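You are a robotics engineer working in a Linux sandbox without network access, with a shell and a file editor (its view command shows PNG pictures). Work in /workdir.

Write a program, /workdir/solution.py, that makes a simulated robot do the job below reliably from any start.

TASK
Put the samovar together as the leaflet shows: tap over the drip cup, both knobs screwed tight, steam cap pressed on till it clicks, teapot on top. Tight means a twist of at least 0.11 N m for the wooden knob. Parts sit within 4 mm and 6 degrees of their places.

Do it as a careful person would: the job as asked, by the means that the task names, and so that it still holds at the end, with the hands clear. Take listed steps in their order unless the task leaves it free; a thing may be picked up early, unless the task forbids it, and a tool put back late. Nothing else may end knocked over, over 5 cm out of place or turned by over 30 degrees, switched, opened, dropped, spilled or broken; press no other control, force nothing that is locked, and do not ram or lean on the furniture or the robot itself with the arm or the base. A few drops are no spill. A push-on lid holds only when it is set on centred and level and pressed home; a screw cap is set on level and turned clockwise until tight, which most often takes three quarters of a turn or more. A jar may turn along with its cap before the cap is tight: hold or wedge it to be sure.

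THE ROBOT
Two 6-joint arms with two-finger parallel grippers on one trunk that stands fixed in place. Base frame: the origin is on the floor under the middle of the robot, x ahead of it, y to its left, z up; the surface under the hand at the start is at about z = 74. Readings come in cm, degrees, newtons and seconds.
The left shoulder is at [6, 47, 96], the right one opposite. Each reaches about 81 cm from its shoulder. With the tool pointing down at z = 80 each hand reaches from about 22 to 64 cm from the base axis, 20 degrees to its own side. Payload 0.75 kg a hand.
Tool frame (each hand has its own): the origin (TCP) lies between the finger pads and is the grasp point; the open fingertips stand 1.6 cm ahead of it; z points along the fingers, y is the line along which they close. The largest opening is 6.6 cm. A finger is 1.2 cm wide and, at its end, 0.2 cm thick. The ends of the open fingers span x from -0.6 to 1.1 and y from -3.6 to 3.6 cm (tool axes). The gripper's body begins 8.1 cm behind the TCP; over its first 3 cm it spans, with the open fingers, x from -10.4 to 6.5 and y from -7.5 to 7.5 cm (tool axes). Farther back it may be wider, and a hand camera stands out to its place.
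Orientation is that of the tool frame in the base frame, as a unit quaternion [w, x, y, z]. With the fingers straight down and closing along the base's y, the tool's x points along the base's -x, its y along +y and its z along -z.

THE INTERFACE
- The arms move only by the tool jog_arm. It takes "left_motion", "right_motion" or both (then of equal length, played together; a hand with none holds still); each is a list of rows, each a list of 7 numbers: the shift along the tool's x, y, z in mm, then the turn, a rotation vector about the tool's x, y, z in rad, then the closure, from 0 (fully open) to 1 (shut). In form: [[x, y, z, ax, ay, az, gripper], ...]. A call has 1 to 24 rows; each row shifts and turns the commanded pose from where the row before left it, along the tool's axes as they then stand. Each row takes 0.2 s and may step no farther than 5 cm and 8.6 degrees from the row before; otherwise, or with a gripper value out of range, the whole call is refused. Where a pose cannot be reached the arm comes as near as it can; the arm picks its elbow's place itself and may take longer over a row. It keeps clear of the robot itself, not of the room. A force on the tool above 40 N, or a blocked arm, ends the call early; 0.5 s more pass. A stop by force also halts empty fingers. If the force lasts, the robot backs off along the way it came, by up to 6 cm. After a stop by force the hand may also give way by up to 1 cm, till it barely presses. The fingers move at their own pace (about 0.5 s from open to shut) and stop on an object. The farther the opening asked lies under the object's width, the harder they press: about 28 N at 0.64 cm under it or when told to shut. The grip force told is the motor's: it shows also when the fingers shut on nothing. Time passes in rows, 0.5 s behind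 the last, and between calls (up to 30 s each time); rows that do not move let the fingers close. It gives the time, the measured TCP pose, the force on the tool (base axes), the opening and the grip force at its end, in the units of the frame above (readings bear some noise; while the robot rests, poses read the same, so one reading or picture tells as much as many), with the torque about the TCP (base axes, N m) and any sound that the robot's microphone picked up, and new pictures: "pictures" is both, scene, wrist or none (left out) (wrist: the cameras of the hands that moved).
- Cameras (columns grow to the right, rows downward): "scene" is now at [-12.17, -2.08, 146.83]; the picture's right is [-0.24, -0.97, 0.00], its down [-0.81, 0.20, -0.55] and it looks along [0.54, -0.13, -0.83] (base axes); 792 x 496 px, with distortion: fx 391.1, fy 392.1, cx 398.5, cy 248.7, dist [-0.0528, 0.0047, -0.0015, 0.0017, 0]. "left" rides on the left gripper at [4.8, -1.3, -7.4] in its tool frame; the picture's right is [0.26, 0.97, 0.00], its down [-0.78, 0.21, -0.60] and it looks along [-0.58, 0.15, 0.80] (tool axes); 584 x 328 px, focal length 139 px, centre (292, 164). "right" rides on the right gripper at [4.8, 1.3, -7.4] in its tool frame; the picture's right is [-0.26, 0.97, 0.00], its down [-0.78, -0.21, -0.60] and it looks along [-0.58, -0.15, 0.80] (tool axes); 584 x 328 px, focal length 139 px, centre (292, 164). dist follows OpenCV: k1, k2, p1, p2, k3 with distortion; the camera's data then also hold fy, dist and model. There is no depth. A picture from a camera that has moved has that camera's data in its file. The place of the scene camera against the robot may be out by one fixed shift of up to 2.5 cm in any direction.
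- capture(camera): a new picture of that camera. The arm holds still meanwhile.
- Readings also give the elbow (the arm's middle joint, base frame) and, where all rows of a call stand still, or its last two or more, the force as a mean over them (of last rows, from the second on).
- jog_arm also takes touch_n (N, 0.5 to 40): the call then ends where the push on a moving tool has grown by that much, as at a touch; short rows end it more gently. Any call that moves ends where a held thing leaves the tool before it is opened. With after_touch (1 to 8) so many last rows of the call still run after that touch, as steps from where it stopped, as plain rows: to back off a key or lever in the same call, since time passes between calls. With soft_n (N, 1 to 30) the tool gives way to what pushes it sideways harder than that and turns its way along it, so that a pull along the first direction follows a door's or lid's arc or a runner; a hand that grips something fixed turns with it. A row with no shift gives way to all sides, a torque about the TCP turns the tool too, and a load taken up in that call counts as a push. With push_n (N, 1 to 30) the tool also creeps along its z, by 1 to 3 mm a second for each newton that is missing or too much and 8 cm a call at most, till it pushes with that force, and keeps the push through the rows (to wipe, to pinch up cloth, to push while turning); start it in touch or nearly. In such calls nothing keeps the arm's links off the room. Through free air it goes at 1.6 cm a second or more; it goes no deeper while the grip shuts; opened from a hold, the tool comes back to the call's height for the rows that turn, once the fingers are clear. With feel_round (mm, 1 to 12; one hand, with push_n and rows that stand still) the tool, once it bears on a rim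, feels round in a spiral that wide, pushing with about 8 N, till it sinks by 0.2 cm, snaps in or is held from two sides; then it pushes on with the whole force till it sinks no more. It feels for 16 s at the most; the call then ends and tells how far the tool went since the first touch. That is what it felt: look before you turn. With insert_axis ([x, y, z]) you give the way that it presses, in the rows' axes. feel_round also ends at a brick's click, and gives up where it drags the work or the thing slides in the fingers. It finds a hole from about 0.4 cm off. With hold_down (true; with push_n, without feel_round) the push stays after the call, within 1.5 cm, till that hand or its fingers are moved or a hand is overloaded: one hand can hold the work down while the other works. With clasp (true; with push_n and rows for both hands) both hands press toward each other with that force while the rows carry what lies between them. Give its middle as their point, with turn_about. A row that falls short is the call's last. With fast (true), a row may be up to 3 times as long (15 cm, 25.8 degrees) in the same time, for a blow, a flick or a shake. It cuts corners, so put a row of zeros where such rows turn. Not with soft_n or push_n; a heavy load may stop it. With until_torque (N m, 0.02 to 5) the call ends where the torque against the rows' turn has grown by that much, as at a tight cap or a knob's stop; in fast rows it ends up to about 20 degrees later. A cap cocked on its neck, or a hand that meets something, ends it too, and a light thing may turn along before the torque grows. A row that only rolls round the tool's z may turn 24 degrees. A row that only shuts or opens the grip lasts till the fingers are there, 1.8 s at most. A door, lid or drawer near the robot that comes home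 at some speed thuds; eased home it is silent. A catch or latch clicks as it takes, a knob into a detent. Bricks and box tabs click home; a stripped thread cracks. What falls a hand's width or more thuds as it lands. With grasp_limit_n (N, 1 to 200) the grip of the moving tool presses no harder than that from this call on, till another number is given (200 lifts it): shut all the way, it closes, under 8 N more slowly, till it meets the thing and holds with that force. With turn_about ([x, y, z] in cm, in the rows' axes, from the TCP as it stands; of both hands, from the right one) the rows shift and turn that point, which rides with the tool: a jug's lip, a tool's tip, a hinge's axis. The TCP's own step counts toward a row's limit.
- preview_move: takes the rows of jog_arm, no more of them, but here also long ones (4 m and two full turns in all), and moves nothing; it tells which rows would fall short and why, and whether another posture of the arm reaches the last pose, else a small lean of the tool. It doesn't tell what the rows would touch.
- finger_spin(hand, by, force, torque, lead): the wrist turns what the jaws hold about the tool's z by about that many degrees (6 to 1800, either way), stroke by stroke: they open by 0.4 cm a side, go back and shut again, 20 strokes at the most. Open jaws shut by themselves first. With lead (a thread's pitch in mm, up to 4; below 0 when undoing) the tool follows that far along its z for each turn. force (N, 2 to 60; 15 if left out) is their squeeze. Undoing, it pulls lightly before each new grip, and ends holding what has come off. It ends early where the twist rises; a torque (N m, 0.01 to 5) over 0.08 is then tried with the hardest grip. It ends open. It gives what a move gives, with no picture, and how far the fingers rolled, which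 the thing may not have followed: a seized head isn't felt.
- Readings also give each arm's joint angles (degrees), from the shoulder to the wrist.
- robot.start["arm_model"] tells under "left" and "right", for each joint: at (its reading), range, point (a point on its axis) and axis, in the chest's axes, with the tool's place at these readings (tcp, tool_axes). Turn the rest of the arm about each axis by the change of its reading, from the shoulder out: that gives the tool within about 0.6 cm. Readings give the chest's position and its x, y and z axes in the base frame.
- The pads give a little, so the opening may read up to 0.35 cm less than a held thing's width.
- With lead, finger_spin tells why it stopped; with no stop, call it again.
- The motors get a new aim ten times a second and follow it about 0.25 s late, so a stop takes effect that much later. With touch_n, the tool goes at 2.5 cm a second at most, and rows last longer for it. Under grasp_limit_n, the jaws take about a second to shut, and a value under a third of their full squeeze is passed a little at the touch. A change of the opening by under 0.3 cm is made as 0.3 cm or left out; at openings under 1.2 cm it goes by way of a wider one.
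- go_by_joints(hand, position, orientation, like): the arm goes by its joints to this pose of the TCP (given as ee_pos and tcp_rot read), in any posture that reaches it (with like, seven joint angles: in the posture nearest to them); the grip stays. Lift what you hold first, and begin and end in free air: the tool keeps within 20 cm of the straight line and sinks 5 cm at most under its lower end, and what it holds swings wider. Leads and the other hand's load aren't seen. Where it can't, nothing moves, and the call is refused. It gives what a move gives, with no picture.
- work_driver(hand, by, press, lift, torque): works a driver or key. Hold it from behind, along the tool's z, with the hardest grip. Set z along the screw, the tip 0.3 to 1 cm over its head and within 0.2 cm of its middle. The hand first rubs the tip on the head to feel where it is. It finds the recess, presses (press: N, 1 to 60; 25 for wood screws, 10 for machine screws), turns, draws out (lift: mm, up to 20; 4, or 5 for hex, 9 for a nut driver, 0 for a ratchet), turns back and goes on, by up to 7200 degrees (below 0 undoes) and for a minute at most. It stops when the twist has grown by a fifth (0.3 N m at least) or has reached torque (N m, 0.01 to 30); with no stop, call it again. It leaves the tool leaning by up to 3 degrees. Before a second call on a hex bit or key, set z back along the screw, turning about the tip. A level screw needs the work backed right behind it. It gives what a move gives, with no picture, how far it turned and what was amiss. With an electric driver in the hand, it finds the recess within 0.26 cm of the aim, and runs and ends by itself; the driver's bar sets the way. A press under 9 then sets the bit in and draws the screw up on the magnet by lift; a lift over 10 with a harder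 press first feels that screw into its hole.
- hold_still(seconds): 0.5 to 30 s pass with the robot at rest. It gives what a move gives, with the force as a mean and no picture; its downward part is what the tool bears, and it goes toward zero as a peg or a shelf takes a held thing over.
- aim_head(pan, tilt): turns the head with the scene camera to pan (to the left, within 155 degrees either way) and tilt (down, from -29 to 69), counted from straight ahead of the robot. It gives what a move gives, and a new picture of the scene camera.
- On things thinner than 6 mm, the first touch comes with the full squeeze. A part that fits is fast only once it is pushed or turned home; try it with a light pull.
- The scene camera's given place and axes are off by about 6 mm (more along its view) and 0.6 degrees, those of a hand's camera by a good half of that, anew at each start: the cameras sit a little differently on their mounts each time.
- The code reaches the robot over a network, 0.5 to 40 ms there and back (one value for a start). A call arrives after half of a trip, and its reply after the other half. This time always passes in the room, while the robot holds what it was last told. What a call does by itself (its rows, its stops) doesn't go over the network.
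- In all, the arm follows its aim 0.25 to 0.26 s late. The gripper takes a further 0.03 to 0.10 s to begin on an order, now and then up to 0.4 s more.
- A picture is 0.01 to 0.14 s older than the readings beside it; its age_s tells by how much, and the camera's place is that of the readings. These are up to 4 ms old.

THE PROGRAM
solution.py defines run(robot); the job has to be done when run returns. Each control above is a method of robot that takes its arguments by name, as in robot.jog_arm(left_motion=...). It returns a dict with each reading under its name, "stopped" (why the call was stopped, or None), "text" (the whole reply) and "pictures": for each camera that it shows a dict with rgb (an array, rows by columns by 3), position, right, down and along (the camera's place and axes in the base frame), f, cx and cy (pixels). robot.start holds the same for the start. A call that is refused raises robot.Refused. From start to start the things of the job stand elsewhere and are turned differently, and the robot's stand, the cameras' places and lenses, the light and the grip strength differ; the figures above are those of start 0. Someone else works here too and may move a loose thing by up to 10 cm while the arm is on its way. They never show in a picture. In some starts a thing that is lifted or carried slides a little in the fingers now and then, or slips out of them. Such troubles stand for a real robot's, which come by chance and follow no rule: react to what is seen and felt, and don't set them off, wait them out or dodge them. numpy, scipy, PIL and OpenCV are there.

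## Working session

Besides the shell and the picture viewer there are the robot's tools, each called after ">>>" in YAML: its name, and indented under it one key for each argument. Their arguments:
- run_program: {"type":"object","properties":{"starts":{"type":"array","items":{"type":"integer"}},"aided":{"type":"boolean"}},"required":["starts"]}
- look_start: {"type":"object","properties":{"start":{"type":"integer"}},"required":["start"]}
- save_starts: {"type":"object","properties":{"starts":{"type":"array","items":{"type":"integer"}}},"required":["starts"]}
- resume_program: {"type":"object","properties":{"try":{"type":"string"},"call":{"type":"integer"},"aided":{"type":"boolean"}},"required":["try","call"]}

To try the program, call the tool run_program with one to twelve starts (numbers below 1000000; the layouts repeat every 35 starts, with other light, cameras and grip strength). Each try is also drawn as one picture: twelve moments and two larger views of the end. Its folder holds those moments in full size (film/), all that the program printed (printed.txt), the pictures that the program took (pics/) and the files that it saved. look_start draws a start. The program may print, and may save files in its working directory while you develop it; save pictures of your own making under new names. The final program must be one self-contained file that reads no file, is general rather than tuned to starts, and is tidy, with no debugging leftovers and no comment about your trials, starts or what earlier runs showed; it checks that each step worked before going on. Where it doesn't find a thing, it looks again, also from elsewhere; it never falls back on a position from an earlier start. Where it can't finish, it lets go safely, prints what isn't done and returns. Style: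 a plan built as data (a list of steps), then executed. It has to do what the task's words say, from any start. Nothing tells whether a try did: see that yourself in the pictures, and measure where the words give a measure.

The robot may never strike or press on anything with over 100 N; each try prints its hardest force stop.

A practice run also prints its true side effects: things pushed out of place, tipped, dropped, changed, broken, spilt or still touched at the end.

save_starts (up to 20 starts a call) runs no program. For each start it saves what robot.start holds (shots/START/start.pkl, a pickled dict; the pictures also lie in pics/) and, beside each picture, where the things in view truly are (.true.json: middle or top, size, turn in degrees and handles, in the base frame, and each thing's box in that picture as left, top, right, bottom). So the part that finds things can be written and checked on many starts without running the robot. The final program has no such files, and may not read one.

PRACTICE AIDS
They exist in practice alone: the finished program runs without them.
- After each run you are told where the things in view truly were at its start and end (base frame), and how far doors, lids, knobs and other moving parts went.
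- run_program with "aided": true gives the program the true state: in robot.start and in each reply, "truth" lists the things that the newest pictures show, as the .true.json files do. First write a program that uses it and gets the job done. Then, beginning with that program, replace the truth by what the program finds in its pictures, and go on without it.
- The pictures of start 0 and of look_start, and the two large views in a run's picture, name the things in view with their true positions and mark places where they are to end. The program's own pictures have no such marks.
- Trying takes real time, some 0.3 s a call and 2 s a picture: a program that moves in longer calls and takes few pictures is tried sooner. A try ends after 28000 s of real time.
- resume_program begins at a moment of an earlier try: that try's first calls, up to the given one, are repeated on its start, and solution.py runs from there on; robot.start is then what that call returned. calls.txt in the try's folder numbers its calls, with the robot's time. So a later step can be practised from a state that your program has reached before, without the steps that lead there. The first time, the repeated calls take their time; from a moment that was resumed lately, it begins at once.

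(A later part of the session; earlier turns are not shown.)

```bash
cd /workdir/dev; cat src/75_grips.py src/78_plan.py src/80_rig.py src/85_planner.py
```

```text
# ---------------------------------------------------------------- grips

Grips = namedtuple('Grips', 'tools width opening rise load')
Part = namedtuple('Part', 'shape grips is_round')


def grips(shape, points, width, opening, azimuths=range(0, 360, 15), tilts=(0, 10, 20, 30, 42, 52), load=0., pad=PAD):
    """Tool poses in a part's frame that put the pads level on both sides of a point, and clear the part."""
    tilts = sorted({sign * tilt for tilt in tilts for sign in (1, -1)})
    tools = np.array([turn(Z, azimuth) @ shift(point) @ turn(Y, tilt) @ DOWN @ shift(-pad)
                      for point in points for azimuth in azimuths for tilt in tilts])
    balls = hand_balls(opening)
    tools = tools[clearance(apply(tools, balls[:, :3]), balls[:, 3], [(shape, np.eye(4))], False) > .02]
    return Grips(tools, width, opening, shape.height - points[0][2] + 3.5, load)


def across(shape, z, width, opening, **options):
    return grips(shape, [(0, 0, z)], width, opening, **options)


def on_wall(shape, radius, z, width, opening, **options):
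    return grips(shape, [(0, radius, z), (0, -radius, z)], width, opening, **options)


KNOB_PART = Part(KNOB, [across(KNOB, 2.3, 2.5, 4.4, tilts=(0, 15, 35, 45, 55, 70, 90, 110, 125, 140), pad=PAD * Z)], True)
PARTS = {
    'foot': Part(FOOT, [on_wall(FOOT, 3.9, 5.1, .65, 2.6, load=3.)], False),
    'ash pan': Part(PAN, [across(PAN, 1.4, 1.1, 2.4, tilts=(0, 8, 16)), across(PAN, 1.3, 5.2, WIDEST)], True),
    'grate': Part(GRATE, [across(GRATE, 1.7, 1.2, 3., load=.8)], True),
    'urn': Part(URN, [across(URN, 15.8, 4.8, WIDEST, tilts=(0, 10, 20, 30, 40, 50), load=6.8)], False),
    'tap key': Part(KEY, [across(KEY, 4.6, .54, 2.8, azimuths=(0, 180))], False),
    'ring lid': Part(LID, [across(LID, 2.25, 5.9, WIDEST, load=2.)], False),
    'first knob': KNOB_PART,
    'second knob': KNOB_PART,
    'steam cap': Part(CAP, [across(CAP, 1.2, 1.9, 3.8)], True),
    'crown': Part(CROWN, [on_wall(CROWN, 4.15, 4.3, .25, 2., load=.8)], True),
    'teapot': Part(TEAPOT, [across(TEAPOT, 7.8, 5.3, WIDEST, load=1.5)], False),
    'teapot lid': Part(TEAPOT_LID, [across(TEAPOT_LID, 2.5, 1.56, 3.4)], True),
    'key block': Part(BLOCK, [], False),
}
# ---------------------------------------------------------------- the plan
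# Each step: a part, what it goes onto, its seat there, how it may be turned, how deep it sinks
# from the first touch to the seat, and how it is left there.

Step = namedtuple('Step', 'part onto seat turns depth finish')
ANY_TURN = tuple(range(0, 360, 15))

PLAN = [
    Step('foot', None, (0, 0, 0), (0,), 0., 'slide'),
    Step('ash pan', 'foot', (0, 0, 2.2), ANY_TURN, 4., 'rest'),
    Step('grate', 'foot', (0, 0, 4.4), ANY_TURN, 1.8, 'rest'),
    Step('urn', 'foot', (0, 0, 5.4), (0,), .8, 'rest'),
    Step('tap key', 'urn', (*SOCKET, 4.15), (0, 180), 2.35, 'drop'),
    Step('ring lid', 'urn', (0, 0, 12.4), (0,), 5., 'rest'),
    Step('first knob', 'ring lid', (*STUDS[0], 1.), ANY_TURN, .7, 'screw'),
    Step('second knob', 'ring lid', (*STUDS[1], 1.), ANY_TURN, .7, 'screw'),
    Step('steam cap', 'ring lid', (*NIPPLE, 1.), ANY_TURN, .85, 'press'),
    Step('crown', 'ring lid', (0, 0, 3.4), ANY_TURN, 2., 'rest'),
    Step('teapot', 'crown', (0, 0, 3.19), (0,), 1.3, 'rest'),
    Step('teapot lid', 'teapot', (0, 0, 7.3), ANY_TURN, .6, 'rest'),
]
STEPS = {step.part: step for step in PLAN}
# ---------------------------------------------------------------- rig

PARKED = {hand: solve(hand, shift(26, SHOULDERS[hand][1], 109) @ DOWN) for hand in HANDS}
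MODEL_ERROR = spread(.035, .05, .3, .3)


class Rig:
    """The robot's arms and cameras, and what they have shown so far."""

    def __init__(self, robot):
        self.robot, self.belief, self.reply = robot, Belief(), robot.start
        self.known = []
        for hand in HANDS:
            self.belief.read(hand, read_joints(robot.start, hand))
            mount = inv(read_pose(robot.start, hand)) @ Picture(robot.start['pictures'][hand]).pose
            self.belief.enter(hand + ' camera', mount, spread(.3, .35, .25, .25), hand)
        self.arms = {hand: Arm(hand, self.call, self.belief) for hand in HANDS}

    def call(self, control, **arguments):
        self.reply = getattr(self.robot, control)(**arguments)
        for hand in HANDS:
            self.belief.read(hand, read_joints(self.reply, hand))
        record(self, control, arguments)  #dev
        return self.reply

    def things(self, without=()):
        return [(PARTS[name].shape, self.belief.pose(name)) for name in self.known if name not in without]

    def picture(self, hand):
        """A new picture of a hand's camera, with the fingers masked."""
        shot = self.robot.capture(camera=hand)
        record_shot(self, shot)  #dev
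        picture = Picture(shot['pictures'][hand], self.belief.pose(hand + ' camera'))
        for hull, side in itertools.product(FINGER_HULLS, (1, -1)):
            corners = apply(self.arms[hand].tool, (np.array(hull) + Y * self.reply[hand + '_width'] / 2) * [1, side, 1])
            cv2.fillConvexPoly(picture.free, cv2.convexHull(np.clip(picture.project(corners), -3e3, 3e3).astype(np.int32)), 0)
        picture.free = cv2.erode(picture.free, np.ones((5, 5)))
        picture.free[285:] = 0
        return picture

    def calibrate(self, hand, data):
        """Learn where a hand's camera sits from a picture of its open fingers."""
        return self.spot(Picture(data), hand + ' camera', hand, finger_shape(hand), [], .6)

    def spot(self, picture, camera, name, shape, screens, needed=.45):
        """Fit a thing near where it is believed and learn from the fit. None: too little of it shows."""
        picture.pose, prior = self.belief.pose(camera), self.belief.pose(name)
        count = len(placed_marks(picture, shape, prior, screens)[0])
        if count < 18:
            return None
        doubt = self.belief.relation(name, camera)[1]
        loose = 3 * doubt + 4 * MODEL_ERROR
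        pixel = norm(prior[:3, 3] + prior[:3, 2] * shape.height - picture.pose[:3, 3]) / picture.focal[0]
        span, swing = 2.8 * np.sqrt(np.linalg.eigvalsh(doubt[:3, :3])[-1]), 2.3 * np.sqrt(doubt[5, 5])
        starts, pitch = [prior], min(5 * pixel / max(shape.radius, 1), .25)
        if span > 3 * pixel or swing > pitch:
            yaws = np.degrees(np.arange(-int(swing / pitch), int(swing / pitch) + 1) * pitch)
            starts += search(picture, shape, prior, span, yaws, screens, (-.9, 0, .9) if span > 1.5 else (0,), 4)
        fits = [refine(picture, shape, start, prior, loose, screens) for start in starts]
        pose, information, share, seen = max(fits, key=lambda fit: fit[2] * min(fit[3], count))
        step = between(prior, pose)
        blur = inv(np.eye(6) + information @ MODEL_ERROR)
        information, pull = blur @ information, blur @ (information + inv(loose)) @ step
        surprise = step @ inv(loose) @ step
        good = share > needed and seen > .6 * count and surprise < 12
        trace_spot(self, picture, camera, name, shape, screens, pose, step, share, seen, count, surprise, good)  #dev
        if good:
            self.belief.learn(name, camera, information, pull)
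        return good

    def look(self, hand):
        """Take a picture and learn from all parts in it; tells for each whether it is where it was believed."""
        picture, camera = self.picture(hand), hand + ' camera'
        eye = picture.pose[:3, 3]
        reach = {name: norm(self.belief.pose(name)[:3, 3] - eye) for name in self.known}
        order = sorted(self.known, key=lambda name: reach[name] / PARTS[name].shape.radius ** .5)
        return {name: self.spot(picture, camera, name, PARTS[name].shape, self.things([name]))
                for name in order if reach[name] < 25 + 5 * PARTS[name].shape.radius}
# ---------------------------------------------------------------- planner

Leg = namedtuple('Leg', 'cost hand grips grip goal final')
NO_LEG = Leg(np.inf, *[None] * 5)
RELAY_COST = 4.
MOST_TORQUE = 11.2  # N m with which the shoulder still lifts
STUD_REACH, EASY_REACH = 54., 61.


def reach_costs(hand, tools, rise, grips):
    """How awkward it is for an arm to come straight down to each tool pose; inf where it can't."""
    balls, tilts = hand_balls(grips.opening), np.degrees(np.arccos(np.clip(-tools[..., 2, 2], -1, 1)))
    handy = (abs(tools[..., 2, 1]) < .14) & (tilts < 60)
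    handy[handy] = (tools[handy][:, 2, :3] @ balls[:, :3].T - balls[:, 3]).min(1, initial=0) + tools[handy][:, 2, 3] > TABLE + .05
    joints = solve(hand, np.array([tools[handy], raised(tools[handy], rise)]))
    slack = leeway(joints).min(0)
    costs = np.full(tilts.shape, np.inf)
    costs[handy] = (np.where(slack > 3, 2.5 * np.exp(-slack / 7), np.inf) + .5 * (tilts[handy] / 40) ** 2
                    + .2 * (joints[0, :, 3] / 45) ** 2)
    if grips.load > 3:
        costs[handy] += 3 * np.exp((torques(hand, joints[0], grips.load)[:, 1] - MOST_TORQUE) / .4)
    return costs


def room_costs(hand, tools, rise, opening, things):
    """How tight it is for the open hand to come straight down to each tool pose; inf where it would touch."""
    joints = solve(hand, np.array([raised(tools, height) for height in np.linspace(0, rise, 3)]))
    points, radii = arm_balls(hand, joints, hand_balls(opening))
    gaps = clearance(points, radii, things, False, 2.5).min(0)
    return np.where((gaps > .1) & (clearance(points[0], radii, []) > .05), 3 * np.exp(-gaps / .6), np.inf)


def holding_costs(name, poses, things, rise=0., limit=400):
    """For each hand and kind of grips, the cost of each grip (column) on a part in each pose (row).

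    Only the handiest few are tried for room, and none if things is None.
    """
    tables = []
    for hand, grips in itertools.product(HANDS, PARTS[name].grips):
        tools = poses[:, None] @ grips.tools
        costs = reach_costs(hand, tools, max(rise, grips.rise), grips)
        if things is not None:
            ranks = np.argsort(np.argsort(costs, axis=0), axis=0)
            tried = np.isfinite(costs) & (ranks * np.isfinite(costs).any(0).sum() <= limit)
            costs[~tried] = np.inf
            if tried.any():
                costs[tried] += room_costs(hand, tools[tried], max(rise, grips.rise), grips.opening, things)
        tables.append(costs)
    return tables


def joint_costs(tables, others):
    """For each pose of tables, the least cost of a grip that also serves for one pose of others."""
    return np.min([(table + other.min(0)).min(1) for table, other in zip(tables, others)], 0)


def best_leg(name, picks, puts, goals, final, onward=0.):
    legs = []
    for (hand, grips), pick, put in zip(itertools.product(HANDS, PARTS[name].grips), picks, puts):
        goal, grip = np.unravel_index((pick + put).argmin(), put.shape)
        legs.append(Leg((pick + put).min() + onward, hand, grips, grips.tools[grip], goals[goal], final))
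    return min(legs, key=lambda leg: leg.cost)


def slid(start, end, shares):
    step = between(start, end) * [1, 1, 0, 0, 0, 1]
    return np.array([nudge(start, step * share) for share in shares])


def gaps_to(name, poses, things):
    """How near a part would come to things in each of these poses."""
    balls = shape_balls(PARTS[name].shape)
    return clearance(apply(poses, balls[:, :3]), balls[:, 3], things, False)


class Planner(Rig):
    """Chooses where the samovar is built, and how each part gets there."""

    def __init__(self, robot):
        super().__init__(robot)
        self.fixtures, self.table, self.site, self.done = [], None, None, []
        self.dice = np.random.default_rng(0)

    def obstacles(self, without=()):
        return self.things(without) + self.fixtures

    def loose(self):
        return [name for name in STEPS if name not in self.done]

    def seat(self, name):
        """Where a part is to end, reckoned from what is in place under it."""
        step = STEPS[name]
        if step.onto is None:
            return self.site
        return (self.belief.pose(step.onto) if step.onto in self.done else self.seat(step.onto)) @ shift(step.seat)

    def built(self, name):
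        """What will have been added to the samovar when a part's turn comes."""
        earlier = itertools.takewhile(lambda other: other != name, STEPS)
        return [(PARTS[other].shape, self.seat(other)) for other in earlier if other not in self.done]

    def table_margins(self, name, poses):
        """How far inside the table's edges, and ahead of the platform, a part would be in each pose."""
        points = apply(poses, shape_balls(PARTS[name].shape)[:, :3])[..., :2]
        sides = unit(np.roll(self.table, -1, 0) - self.table)
        inward = np.c_[-sides[:, 1], sides[:, 0]]
        margins = (points @ inward.T - (self.table * inward).sum(1)).min(-1)
        return np.minimum(margins, points[..., 0] - PLATFORM_FRONT).min(-1)

    def choose_site(self):
        """The place for the foot at which both studs can be reached from straight above, with the least ado."""
        start = self.belief.pose('foot')
        grid = np.array(list(itertools.product(np.arange(32, 52.), np.arange(-24, 25., 2), range(-165, 166, 15))))
        sites = turn(Z, heading(start[:3, 0]) + grid[:, 2])
        sites[:, :2, 3], sites[:, 2, 3] = grid[:, :2], TABLE
        shoulders = np.array([SHOULDERS[hand][:2] for hand in HANDS])
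        studs = apply(sites, np.c_[STUDS, [0, 0]])[..., None, :2]
        costs = norm(grid[:, :2] - start[:2, 3], axis=1) / 10 + abs(grid[:, 2]) / 25
        costs += np.exp((norm(studs - shoulders, axis=-1).min(-1) - STUD_REACH) / .7).sum(1)
        for name in list(STEPS)[1:]:
            shoulder = shoulders[norm(shoulders - self.belief.pose(name)[:2, 3], axis=1).argmin()]
            excess = norm(grid[:, :2] - shoulder, axis=1) - EASY_REACH + 4 * (name == 'urn')
            costs += np.clip(excess / 2, 0, RELAY_COST) * (3 if name == 'urn' else 1)
        costs[self.table_margins('foot', sites) < 1.2] = np.inf
        best = np.argsort(costs)[:300]
        paths = np.array([slid(start, site, np.linspace(.1, 1, 8)) for site in sites[best]])
        costs = costs[best] + 30 * (self.table_margins('foot', paths).min(1) < .3)
        for name, (shape, pose) in zip(self.known + [None] * len(self.fixtures), self.obstacles()):
            if name != 'foot':
                swept = gaps_to('foot', paths, [(shape, pose)]).min(1) < 1.5
                covered = norm(sites[best, :2, 3] - pose[:2, 3], axis=1) < 13 + shape.radius
                weight = {'urn': 4, 'tap key': 2.5, 'ring lid': 2}.get(name, 1) if name in STEPS else 20
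                costs += RELAY_COST * weight * (swept | covered & (name not in ('ash pan', 'grate', 'urn')))
        self.site = sites[best[costs.argmin()]]

    def spots(self, name, keep_clear):
        """Free places on the table for a part, standing upright or as it rests now."""
        pose = self.belief.pose(name)
        rests = np.array([shift(0, 0, TABLE)] + [shift(-pose[:2, 3], 0) @ pose] * int(lean(pose) > 30))
        places = self.dice.uniform((23, -58, -180), (62, 58, 180), (1200, 3))
        poses = turn(Z, places[:, 2]) @ rests[np.arange(len(places)) % len(rests)]
        poses[:, :2, 3] = places[:, :2]
        free = gaps_to(name, poses, self.obstacles([name]) + keep_clear) > 2.5
        return poses[free & (self.table_margins(name, poses) > 2.5)][:200]

    def next_leg(self, name, without=(), keep_clear=None):
        """The first leg of the cheapest way to a part's seat; with keep_clear, one that leads aside for now."""
        step, around = STEPS[name], self.obstacles([name, *without])
        goals = self.seat(name) @ turn(Z, step.turns)
        picks = holding_costs(name, self.belief.pose(name)[None], around)
        later = self.built(name)
        puts = holding_costs(name, goals, later + (around if keep_clear is None else self.obstacles(self.loose())), step.depth + 2.5)
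        if step.finish == 'screw':
            puts = [np.where(PARTS[name].grips[0].tools[:, 2, 2] < -.999, put, np.inf) for put in puts]
        legs = [best_leg(name, picks, puts, goals, True) if keep_clear is None else NO_LEG]
        if legs[0].cost > RELAY_COST + 2 and np.isfinite(joint_costs(picks, picks)).any():
            spots = self.spots(name, later + (keep_clear or []))
            rough = holding_costs(name, spots, None)
            for _ in range(2):
                onward = RELAY_COST + joint_costs(rough, puts)[:, None]
                puts = [np.vstack([put.min(0), (there + onward).min(0)]) for put, there in zip(puts, rough)]
            for k in np.argsort(joint_costs(rough, picks) + joint_costs(rough, puts))[:14]:
                there = holding_costs(name, spots[k, None], around + later)
                legs.append(best_leg(name, picks, there, spots[k, None], False, RELAY_COST + joint_costs(there, puts)[0]))
        return min(legs, key=lambda leg: leg.cost)

    def slide_leg(self, name, goal, without=()):
        """The leg that slides a part as far toward a goal as one grip allows."""
        start, around = self.belief.pose(name), self.obstacles([name, *without])
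        for share in (1, .7, .5, .3):
            path = slid(start, goal, np.linspace(0, share, 5))
            worst = [table.max(0, keepdims=True) for table in holding_costs(name, path, around, limit=2000)]
            leg = best_leg(name, worst, worst, path[-1:], share == 1)
            if leg.cost < 12:
                break
        return leg

    def hindered(self, name, path):
        """The loose parts that a part would touch on its path, or put out of reach at its end."""
        added = [(PARTS[name].shape, path[-1])]
        for other in self.loose():
            pose = self.belief.pose(other)
            if other != name and norm(path[:, :2, 3] - pose[:2, 3], axis=1).min() < 40:
                before, after = (min(table.min() for table in holding_costs(other, pose[None], things)) for things in ([], added))
                if gaps_to(name, path, [(PARTS[other].shape, pose)]).min() < 1.2 or after > before + 2.5:
                    yield other

    def blocker(self, name, plan):
        """A loose part that has to go before plan(without) finds a leg for this one."""
        here = self.belief.pose(name)[:3, 3]
        others = sorted(set(self.loose()) - {name, 'foot'},
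                        key=lambda other: norm(self.belief.pose(other)[:3, 3] - here) - PARTS[other].shape.radius)
        for count, other in enumerate(others, 1):
            if np.isfinite(plan(others[:count]).cost):
                return other
        raise Trouble(f'no way to take hold of the {name}')
```

```bash
cd /workdir/dev; cat src/90_hands.py src/95_job.py aided.py e6.py devhooks.py paper.py pp.sh build.sh show.sh
```

```text
# ---------------------------------------------------------------- handling

POKES = np.array([(0, 0)] * 2 + [turn(Z, angle)[:2, 0] * .27 for angle in (0, 180, 60, 240, 120, 300)]
                 + [turn(Z, angle)[:2, 0] * .48 for angle in range(30, 390, 60)])
ON_TABLE = spread(50, .03, .2, 500)
RESTING_ARM = Shape(50, [], [(0, 0, 17, 0, 50)])


class Worker(Planner):
    """Picks parts up, carries them and sets them down, looking before each touch."""

    held = None

    def go(self, hand, joints):
        """Bring an arm to these readings on a clear path, with the other arm parked."""
        other = HANDS[hand == 'left']
        if abs(self.arms[other].joints - PARKED[other]).max() > 5:
            self.go_alone(other, PARKED[other])
        self.go_alone(hand, joints, [(RESTING_ARM, shift(20, SHOULDERS[other][1], 100))])

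    def go_alone(self, hand, joints, extra=()):
        arm, balls = self.arms[hand], hand_balls(self.reply[hand + '_width'])
        held = [self.held] if self.held and self.belief.parents[self.held] == hand else []
        for name in held:
            own = shape_balls(PARTS[name].shape)
            balls = np.vstack([balls, np.c_[apply(self.belief.offsets[name], own[:, :3]), own[:, 3]]])
        errors = self.belief.flaws[hand][LASTING]
        path = find_path(hand, arm.joints + errors, joints + errors, balls, self.obstacles(held) + list(extra))
        if path is None:
            raise Trouble(f'no clear path for the {hand} arm')
        arm.travel(np.array(path[1:]) - errors)

    def check(self, hand, name):
        """Look, and insist that a part is where it was believed."""
        seen = self.look(hand)
        if not seen.get(name):
            raise Trouble(f'the {name} is not where it was')

    def grasp(self, name, leg):
        arm, grips, belief = self.arms[leg.hand], leg.grips, self.belief

        def tool(height=0.):
            return raised(belief.pose(name) @ leg.grip, height)

        arm.set_fingers(grips.opening)
        self.go(leg.hand, belief.readings_for(leg.hand, tool(grips.rise + 1)))
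        self.check(leg.hand, name)
        arm.glide(tool(grips.rise - 2))
        self.check(leg.hand, name)
        arm.settle(tool(grips.rise - 2), PAD, across=.13, up=.3)
        arm.glide(tool(.1))
        arm.settle(tool(), PAD, across=.15, tries=6)
        say('  pick', name, leg.hand, 'miss', between(arm.tool, tool()), arm.joints)  #dev
        arm.bear(0)
        width = arm.set_fingers(0)
        say('  width', width)  #dev
        if not -.6 < width - grips.width < 1:
            raise Trouble(f'the fingers missed the {name}')
        self.held = name
        belief.hang(name, leg.hand)
        belief.loosen(name, spread(.15, .1, 1.5, 1.5))

    def drag(self, name, leg):
        """Slide a part on what it stands on, bearing some of its weight."""
        self.grasp(name, leg)
        arm, belief = self.arms[leg.hand], self.belief
        arm.bear(min(leg.grips.load, 4.5))
        for share in (0, .8, .5):
            behind = (arm.aim - arm.aims_for(arm.joints)) * [1, 0, 0, 1, 0, 1] * share
            step = between(belief.pose(name), leg.goal)
            count = int(max(norm(step[:2]), 15 * abs(step[5])) / .6) + 2
            poses = slid(belief.pose(name), leg.goal, np.arange(1, count + 1) / count) @ inv(belief.offsets[name])
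            for piece in np.array_split(poses, count // 12 + 1):
                arm.send(arm.aims_for(np.array([belief.readings_for(leg.hand, pose) for pose in piece])) + behind)
                say('  drag', between(leg.goal, belief.pose(name)) * [1, 1, 1, 57, 57, 57], self.reply[leg.hand + '_width'], true_gap(self, name))  #dev
        belief.loosen(name, spread(.3, .2, 1, 4))
        self.let_go(name, leg, None)
        self.check(leg.hand, name)

    def lift(self, name, leg):
        arm = self.arms[leg.hand]
        lifted = raised(arm.tool, 3)
        self.belief.loads[leg.hand] = leg.grips.load
        arm.bear(leg.grips.load)
        for _ in range(3):
            if arm.tool[2, 3] < lifted[2, 3] - .7:
                arm.glide(lifted)
        self.look(leg.hand)
        say('  in hand', between(inv(leg.grip), self.belief.offsets[name]) * [1, 1, 1, 57, 57, 57], true_gap(self, name))  #dev

    def lower(self, hand, name, goal, depth):
        """Lower the held part till it is nearly in a seat that is depth deep, trying round about if it lands on the rim."""
        arm, belief = self.arms[hand], self.belief

        def tool(height, aside=(0, 0)):
            return shift(aside, height) @ goal() @ inv(belief.offsets[name])

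        def above():
            return belief.pose(name)[2, 3] - goal()[2, 3]

        for count, aside in enumerate(POKES):
            if count % 3 == 0:
                arm.glide(tool(depth + 1))
                belief.loosen(name, spread(.03, .03, .3, .3))
                self.look(hand)
            hover = arm.before_dip(tool(depth, aside), .5)
            arm.glide(hover)
            good = arm.settle(hover, belief.offsets[name][:3, 3], across=.07 if depth else .3, up=.2)
            if not depth:
                return
            arm.dip(above() - depth + .5)
            say('  poke', aside, good, between(goal(), belief.pose(name)) * [1, 1, 1, 57, 57, 57], true_gap(self, name))  #dev
            if above() < depth - .33:
                break
        else:
            raise Trouble(f'the {name} does not go in')
        for _ in range(int(2.5 * depth)):
            if above() > .85:
                arm.glide(tool(max(above() - .7, .5), aside), free=False)
        if above() > 1:
            raise Trouble(f'the {name} sticks')

    def let_go(self, name, leg, onto):
        arm, belief = self.arms[leg.hand], self.belief
        self.held = None
        belief.hang(name, onto)
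        belief.loosen(name, spread(.2, .15, 2, 1))
        if onto is None:
            belief.pin(name, None, leg.goal, ON_TABLE)
        belief.loads[leg.hand] = 0
        arm.bear(0)
        arm.set_fingers(min(self.reply[leg.hand + '_width'] + 1.1, leg.grips.opening))
        say('  opened', between(belief.pose(name) @ leg.grip, arm.tool) * [1, 1, 1, 57, 57, 57], true_gap(self, name))  #dev
        arm.glide(raised(arm.tool, leg.grips.rise), pace=.5, free=False)

    def carry(self, name, leg):
        """Take a part along one leg of its way."""
        arm, belief = self.arms[leg.hand], self.belief
        step = STEPS[name] if leg.final else Step(name, None, None, None, 0., 'rest')
        place = inv(belief.pose(step.onto)) @ leg.goal

        def goal():
            return belief.pose(step.onto) @ place

        if step.onto and PARTS[name].shape.radius > 6:
            self.go(leg.hand, belief.readings_for(leg.hand, raised(goal() @ leg.grip, step.depth + 1)))
            self.look(leg.hand)
        self.grasp(name, leg)
        self.lift(name, leg)
        self.go(leg.hand, belief.readings_for(leg.hand, raised(goal() @ inv(belief.offsets[name]), step.depth + 2.5)))
        belief.loosen(name, spread(.1, .1, 1, 1))
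        self.look(leg.hand)
        self.lower(leg.hand, name, goal, step.depth)
        arm.dip(belief.pose(name)[2, 3] - goal()[2, 3] + (-.35 if step.finish == 'drop' else .25))
        say('  down', between(goal(), belief.pose(name)) * [1, 1, 1, 57, 57, 57], true_gap(self, name))  #dev
        if step.finish in ('screw', 'press'):
            globals()[step.finish](self, name, leg, goal)
        self.let_go(name, leg, step.onto)
        self.look(leg.hand)
        say('  placed', name, between(goal(), belief.pose(name)) * [1, 1, 1, 57, 57, 57], true_gap(self, name))  #dev
        if leg.final and PARTS[name].is_round:
            belief.offsets[name] = belief.offsets[name] @ turn(Z, -heading(belief.offsets[name][:3, 0]))
# ---------------------------------------------------------------- the job

ELBOW_ROOM = Shape(20, [], [(0, 0, 13, 0, 20)])


class Builder(Worker):
    """Carries out the steps of the plan."""

    def unblocked(self, name, plan, keep_clear, depth=0):
        """A leg from plan, after moving aside whatever leaves no room for it."""
        for _ in range(4):
            leg = plan(())
            if np.isfinite(leg.cost):
                say('LEG', name, leg.hand, f'cost {leg.cost:.1f}', leg.final, self.belief.pose(name)[:3, 3], '->', leg.goal[:3, 3], f'yaw {heading(leg.goal[:3, 0]):.0f} lean {lean(leg.goal):.0f} tilt {180 - lean(leg.goal @ leg.grip):.0f}')  #dev
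                return leg
            if depth < 2:
                self.move_aside(self.blocker(name, plan), keep_clear + [(ELBOW_ROOM, shift(self.belief.pose(name)[:2, 3], TABLE))], depth + 1)
        raise Trouble(f'no room to take hold of the {name}')

    def move_aside(self, name, keep_clear, depth=0):
        self.carry(name, self.unblocked(name, lambda without: self.next_leg(name, without, keep_clear), keep_clear, depth))

    def make_room(self, name, path):
        """Move aside the parts that are in the way of this one."""
        keep_clear = [(PARTS[name].shape, pose) for pose in path]
        for _ in STEPS:
            other = next(self.hindered(name, path), None)
            if other is None:
                return keep_clear
            self.move_aside(other, keep_clear)
        raise Trouble(f'no room for the {name}')

    def slide(self, name, goal):
        for _ in range(6):
            keep_clear = self.make_room(name, slid(self.belief.pose(name), goal, np.linspace(0, 1, 16)))
            leg = self.unblocked(name, lambda without: self.slide_leg(name, goal, without), keep_clear)
            self.drag(name, leg)
            if leg.final:
                return
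        raise Trouble(f'the {name} does not follow')

    def bring(self, name):
        """Bring a part to its seat, setting it down on the way as often as needed."""
        keep_clear = self.make_room(name, self.seat(name)[None])
        for _ in range(4):
            leg = self.unblocked(name, lambda without: self.next_leg(name, without), keep_clear)
            self.carry(name, leg)
            if leg.final:
                return
        raise Trouble(f'no way leads the {name} to its seat')

    def do(self, step):
        if step.finish == 'slide':
            self.choose_site()
            self.slide(step.part, self.site)
        else:
            self.bring(step.part)
        self.done.append(step.part)
def aided_survey(w):
    for h in HANDS:
        w.calibrate(h,w.robot.start['pictures'][h]);w.arms[h].jump(PARKED[h])
    w.call('aim_head',pan=0,tilt=50);k=0
    for t in w.reply['truth']:
        n=TN.get(t['name'])
        if n=='knob': n=('first knob','second knob')[k];k+=1
        if n:
            w.belief.enter(n,tpose(t),spread(.4,.03,.2,.1 if PARTS[n].is_round and t['tilt']<45 else 3));w.known.append(n)
        elif t['name']=='leaflet':
            w.fixtures.append((Shape(27,[],[(x,0,9.6,0,27) for x in np.arange(-14,15,4)]),shift(t['centre'][:2],74)@turn(Z,t['yaw'])))
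    x=w.belief.pose('key block')[0,3]-11 if 'key block' in w.known else 25
    w.table=np.array([[x,-62],[90,-62],[90,62],[x,62]],float)
def run(robot):
    w=Builder(robot)
    try: experiment(w)
    except Exception as e:
        say(traceback.format_exc());print('ERR',repr(e))
    dump()
def brief(r): return [l for l in r['text'].split('\n') if not l.startswith(('left_','right_','chest','head','time'))]
def weigh(w,h,name):
    if name not in ('ring lid','teapot','crown'): return
    a=w.arms[h];q=a.joints.copy();out=[]
    for s in (1,-1,1,-1):
        d=np.array([1,-1,-1,1,-1,1])*s*(1 if s>0 else 0)*2.
        a.follow(np.linspace(a.joints,q+d,6)[1:]);r=w.call('hold_still',seconds=.6)
        out.append(np.r_[a.joints-a.aim,r.get(h+'_mean force',r[h+'_contact_force'])])
        say('   weigh',out[-1])
    say('  WEIGH',name,'lag',np.mean(out,0)[:6],'F',np.mean(out,0)[6:],'levers',jacobian(chain(h,q))[2]*.573,'band',np.diff(a.lags,axis=0)/2)
def screw(w,name,leg,goal):
    a=w.arms[leg.hand];a.bear(0)
    for k in range(2):
        r=w.call('finger_spin',hand=leg.hand,by=720,force=15,torque=.16,lead=1.)
        say('SPIN',brief(r),between(goal(),w.belief.pose(name))[:3],r[leg.hand+'_width'])
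    a.lose_aim()
def press(w,name,leg,goal):
    a=w.arms[leg.hand];q=a.joints.copy()
    for f in (3,6,9,12,15,18,22):
        a.bear(-f,q);r=w.reply
        say('PRESS',f,brief(r),between(goal(),w.belief.pose(name))*[1,1,1,57,57,57],r[leg.hand+'_contact_force'])
        if 'click' in r['text']: break
    a.bear(0,q)
def experiment(w):
    aided_survey(w);B=w.belief
    w.drag('foot',plan_leg('foot',B.pose('foot'),(shift(38,0,74)@turn(Z,-90))[None],3,False,w.obstacles(['foot']),[]))
    rounds=turn(Z,np.arange(0,30,15))
    w.bring('ash pan',B.pose('foot')@shift(0,0,2.2)@rounds,'foot',4)
    w.bring('grate',B.pose('foot')@shift(0,0,4.4)@rounds,'foot',1.8)
    w.bring('urn',(B.pose('foot')@shift(0,0,4.7))[None],'foot',1.5)
    w.bring('tap key',B.pose('urn')@shift(*SOCKET,4.1)@turn(Z,[0,180]),'urn',2.4)
    w.bring('ring lid',(B.pose('urn')@shift(0,0,12.96))[None],'urn',4.84)
    w.bring('first knob',B.pose('ring lid')@shift(*STUDS[0],1)@rounds,'ring lid',.67,True,screw)
    w.bring('second knob',B.pose('ring lid')@shift(*STUDS[1],1)@rounds,'ring lid',.67,True,screw)
    w.bring('steam cap',B.pose('ring lid')@shift(*NIPPLE,1)@rounds,'ring lid',.84,False,press)
    w.bring('crown',B.pose('ring lid')@shift(0,0,3.4)@rounds,'urn',1.44)
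    w.bring('teapot',(B.pose('crown')[None]*0+shift(B.pose('crown')[:3,3])@turn(Z,-90)@shift(0,0,3.19)),'crown',1.3)
    w.bring('teapot lid',B.pose('teapot')@shift(0,0,7.3)@rounds,'teapot',.6)
import pickle,sys,traceback
np.set_printoptions(precision=2,suppress=True,linewidth=200)
LOG=[];VIEWS=[];TRUTH={}
TN={'samovar foot':'foot','ash pan':'ash pan','iron grate':'grate','samovar urn':'urn','tap key':'tap key','ring lid':'ring lid','wooden knob':'knob','steam cap':'steam cap','samovar crown':'crown','small teapot':'teapot','small teapot lid':'teapot lid','key block':'key block'}
TOFF={'foot':[0,5.9,0],'urn':[0,3.8,0],'teapot':[-.5,0,0]}
TH={'foot':6.2,'ash pan':2,'grate':2.8,'urn':17.8,'tap key':6.3,'ring lid':3.4,'knob':3.6,'steam cap':2.1,'crown':4.5,'teapot':7.9,'teapot lid':3.3,'key block':2.2}
def say(*a):
    with open('say.txt','a') as f: print(f'[{len(LOG)}]',*a,file=f)
def tpose(t):
    n=TN[t['name']]
    if t['tilt']>45: return shift(t['centre'])@turn(Z,t['yaw'])@turn(Y,t['tilt'])@shift(0,0,-TH[n]/2)
    return shift(t['centre'])@turn(Z,t['yaw'])@shift(TOFF.get(n,[0,0,0]))@shift(0,0,-TH[n]/2)
def record(rig,control,arguments):
    r=rig.reply;LOG.append((control,arguments if control!='jog_arm' else None,{**{k:v for k,v in r.items() if k!='arm_model'},'aims':{h:a.aim for h,a in getattr(rig,'arms',{}).items()}}))
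    if r['stopped']: say('STOPPED',control,r['stopped'])
    for l in r['text'].split('\n'):
        if 'sound' in l or 'hear' in l or 'microphone' in l: say('SOUND',l)
def record_shot(rig,shot):
    rig.reply={**rig.reply,**shot};record(rig,'capture',None)
def true_of(rig,name):
    n='knob' if 'knob' in name else name
    c=[t for t in rig.reply.get('truth',[]) if TN.get(t['name'])==n]
    if c: return min(c,key=lambda t:norm(tpose(t)[:3,3]-rig.belief.pose(name)[:3,3]))
def overlay(p,shape,pose,n=300,screens=()):
    half=max(shape.radius,shape.height/2)*1.15+.8
    c=pose[:3,3]+pose[:3,2]*shape.height*.6;o=p.pose[:3,3]
    z=unit(c-o);d=norm(c-o);x=unit(np.cross(p.pose[:3,1],z));y=np.cross(z,x)
    u=np.linspace(-half,half,n);U,V=np.meshgrid(u,u)
    im=cv2.remap(p.rgb,p.project(c+U[...,None]*x+V[...,None]*y).astype(np.float32),None,cv2.INTER_CUBIC)
    im=np.clip(255*(np.maximum(im,0)/255)**.75,0,255).astype(np.uint8)
    P,px,nr,ti=placed_marks(p,shape,pose,screens)
    if len(P):
        off,pl=edge_offsets(p,px,nr,ti,1.5,.7)
        for Q,a,b in zip(P-o,off,pl):
            uv=(np.array([Q@x,Q@y])/(Q@z)*d/half+1)*(n-1)/2
            cv2.circle(im,tuple(np.rint(np.clip(uv,-999,999)*4).astype(int)),5,(0,0,255) if b>.3 and abs(a)<.7 else (255,0,0),-1,cv2.LINE_AA,2)
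    return im
def trace_spot(rig,picture,camera,name,shape,screens,pose,step,share,seen,count,surprise,good):
    t=true_of(rig,name) if name not in HANDS else None
    d=norm(pose[:3,3]-picture.pose[:3,3])
    say('    spot',name.ljust(11),'ok ' if good else 'BAD',f'd{d:.0f} sh{share:.2f} n{seen}/{count} sur{surprise:.1f}',step[:3],np.degrees(step[3:]).round(1),'' if t is None else f"true-fit {tpose(t)[:3,3]-pose[:3,3]} yaw {wrap(t['yaw']-heading(pose[:3,0])):.0f} tilt {t['tilt']}")
    VIEWS.append((len(LOG),name,camera,picture.pose.copy(),pose.copy(),[(n,rig.belief.pose(n)) for n in rig.known if n!=name],good,share))
def dump():
    pickle.dump((LOG,VIEWS),open('log.pkl','wb'))
def true_gap(w,name):
    t=true_of(w,name)
    if not t: return ''
    return f"TRUE z {t['foot_top_z']} c {t['centre']} tilt {t['tilt']} yaw {t['yaw']} belief-err {w.belief.pose(name)[:3,3]-tpose(t)[:3,3]}"
exec(open('lib.py').read())
import json,time
class Fake:
    def __init__(s,n): s.start=pickle.load(open(f'/workdir/shots/{n}/start.pkl','rb'))
def truth(n):
    T=[]
    for c in ('scene','left','right'):
        for t in json.load(open(f'/workdir/shots/{n}/pics/000_{c}.true.json'))['things']:
            if not any(t['name']==u['name'] and t['centre']==u['centre'] for u in T): T.append(t)
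    return T
class Paper(Builder):
    def move(s,name,leg,kind):
        t=180-lean(leg.goal@leg.grip);t0=180-lean(s.belief.pose(name)@leg.grip)
        s.log.append(f"{name.split()[-1] if 'lid' not in name else name[0]+'lid'}{kind if not leg.final or kind=='~' else ''}:{leg.hand[0]}{leg.cost:.0f}")
        st=STEPS[name];h=leg.hand;bal=hand_balls(leg.grips.opening);own=shape_balls(PARTS[name].shape)
        a=solve(h,raised(s.belief.pose(name)@leg.grip,leg.grips.rise+1));b=solve(h,raised(s.belief.pose(name)@leg.grip,3));c=solve(h,raised(leg.goal@leg.grip,(st.depth if leg.final else 0)+2.5));d=solve(h,raised(leg.goal@leg.grip,leg.grips.rise))
        ex=[(RESTING_ARM, shift(20, -SHOULDERS[h][1], 100))]
        if PATHS and find_path(h,PARKED[h],a,bal,s.obstacles()+ex) is None: s.log.append('NOPATH1')
        if PATHS and kind!='~' and find_path(h,b,c,np.vstack([hand_balls(leg.grips.width),np.c_[apply(inv(leg.grip),own[:,:3]),own[:,3]]]),s.obstacles([name])+ex) is None: s.log.append('NOPATH2')
        s.belief.enter(name,s.seat(name) if leg.final and PARTS[name].is_round else leg.goal,np.eye(6))
        if PATHS and find_path(h,d,PARKED[h],bal,s.obstacles()+ex) is None: s.log.append('NOPATH3')
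    def carry(s,name,leg): s.move(name,leg,'*')
    def drag(s,name,leg): s.move(name,leg,'~')
PATHS='p' in sys.argv
for n in [int(a) for a in sys.argv[1:] if a!='p'] or range(35):
    t0=time.time();w=Paper(Fake(n));w.log=[];k=0
    for t in truth(n):
        m=TN.get(t['name'])
        if m=='knob': m=('first knob','second knob')[k];k+=1
        if m: w.belief.enter(m,tpose(t),np.eye(6));w.known.append(m)
        elif t['name']=='leaflet': w.fixtures.append((Shape(27,[],[(x,0,9.6,0,27) for x in np.arange(-14,15,4)]),shift(t['centre'][:2],74)@turn(Z,t['yaw'])))
    x=w.belief.pose('key block')[0,3]-11 if 'key block' in w.known else 25
    if not w.fixtures: w.fixtures.append((Shape(27,[],[(u,0,9.6,0,27) for u in np.arange(-14,15,4)]),shift(x+58,-22,74)@turn(Z,-90)))
    w.table=np.array([[x,-62],[90,-62],[90,62],[x,62]],float);f=w.belief.pose('foot')
    try:
        for st in PLAN: w.do(st)
        res='OK'
    except Trouble as e: res='FAIL '+str(e)
    print(n,res,f'front{x:.0f} foot{f[:2,3].round()}{heading(f[:3,0]):.0f} site{w.site[:2,3]}{heading(w.site[:3,0]):.0f}',f'{time.time()-t0:.0f}s',len(w.log),' '.join(w.log),flush=True)
export OMP_NUM_THREADS=1 OPENBLAS_NUM_THREADS=1; (python3 paper.py $1 $(seq 0 2 34) > /tmp/p0 2>/tmp/e0 & python3 paper.py $1 $(seq 1 2 34) > /tmp/p1 2>/tmp/e1; wait); sort -n /tmp/p0 /tmp/p1 | cut -c1-330; tail -n 4 /tmp/e0 /tmp/e1
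#!/bin/bash
# dev build: all modules + hooks + optional experiment file
cd /workdir/dev
{ for f in src/*.py; do cat $f; echo; echo; done; cat devhooks.py; [ -n "$1" ] && cat "$@"; } > /workdir/solution.py
python3 -c "import ast;ast.parse(open('/workdir/solution.py').read())"
#!/bin/bash
# show.sh [run glob] [grep -v pattern] : condensed log of the latest (or given) run
d=$(ls -d /workdir/runs/${1:-}* | tail -1); echo $d
grep -v -E "${2:-spot|inch}" $d/say.txt | grep -v -E '^ +(~|\^)' | cut -c1-${3:-150}
```

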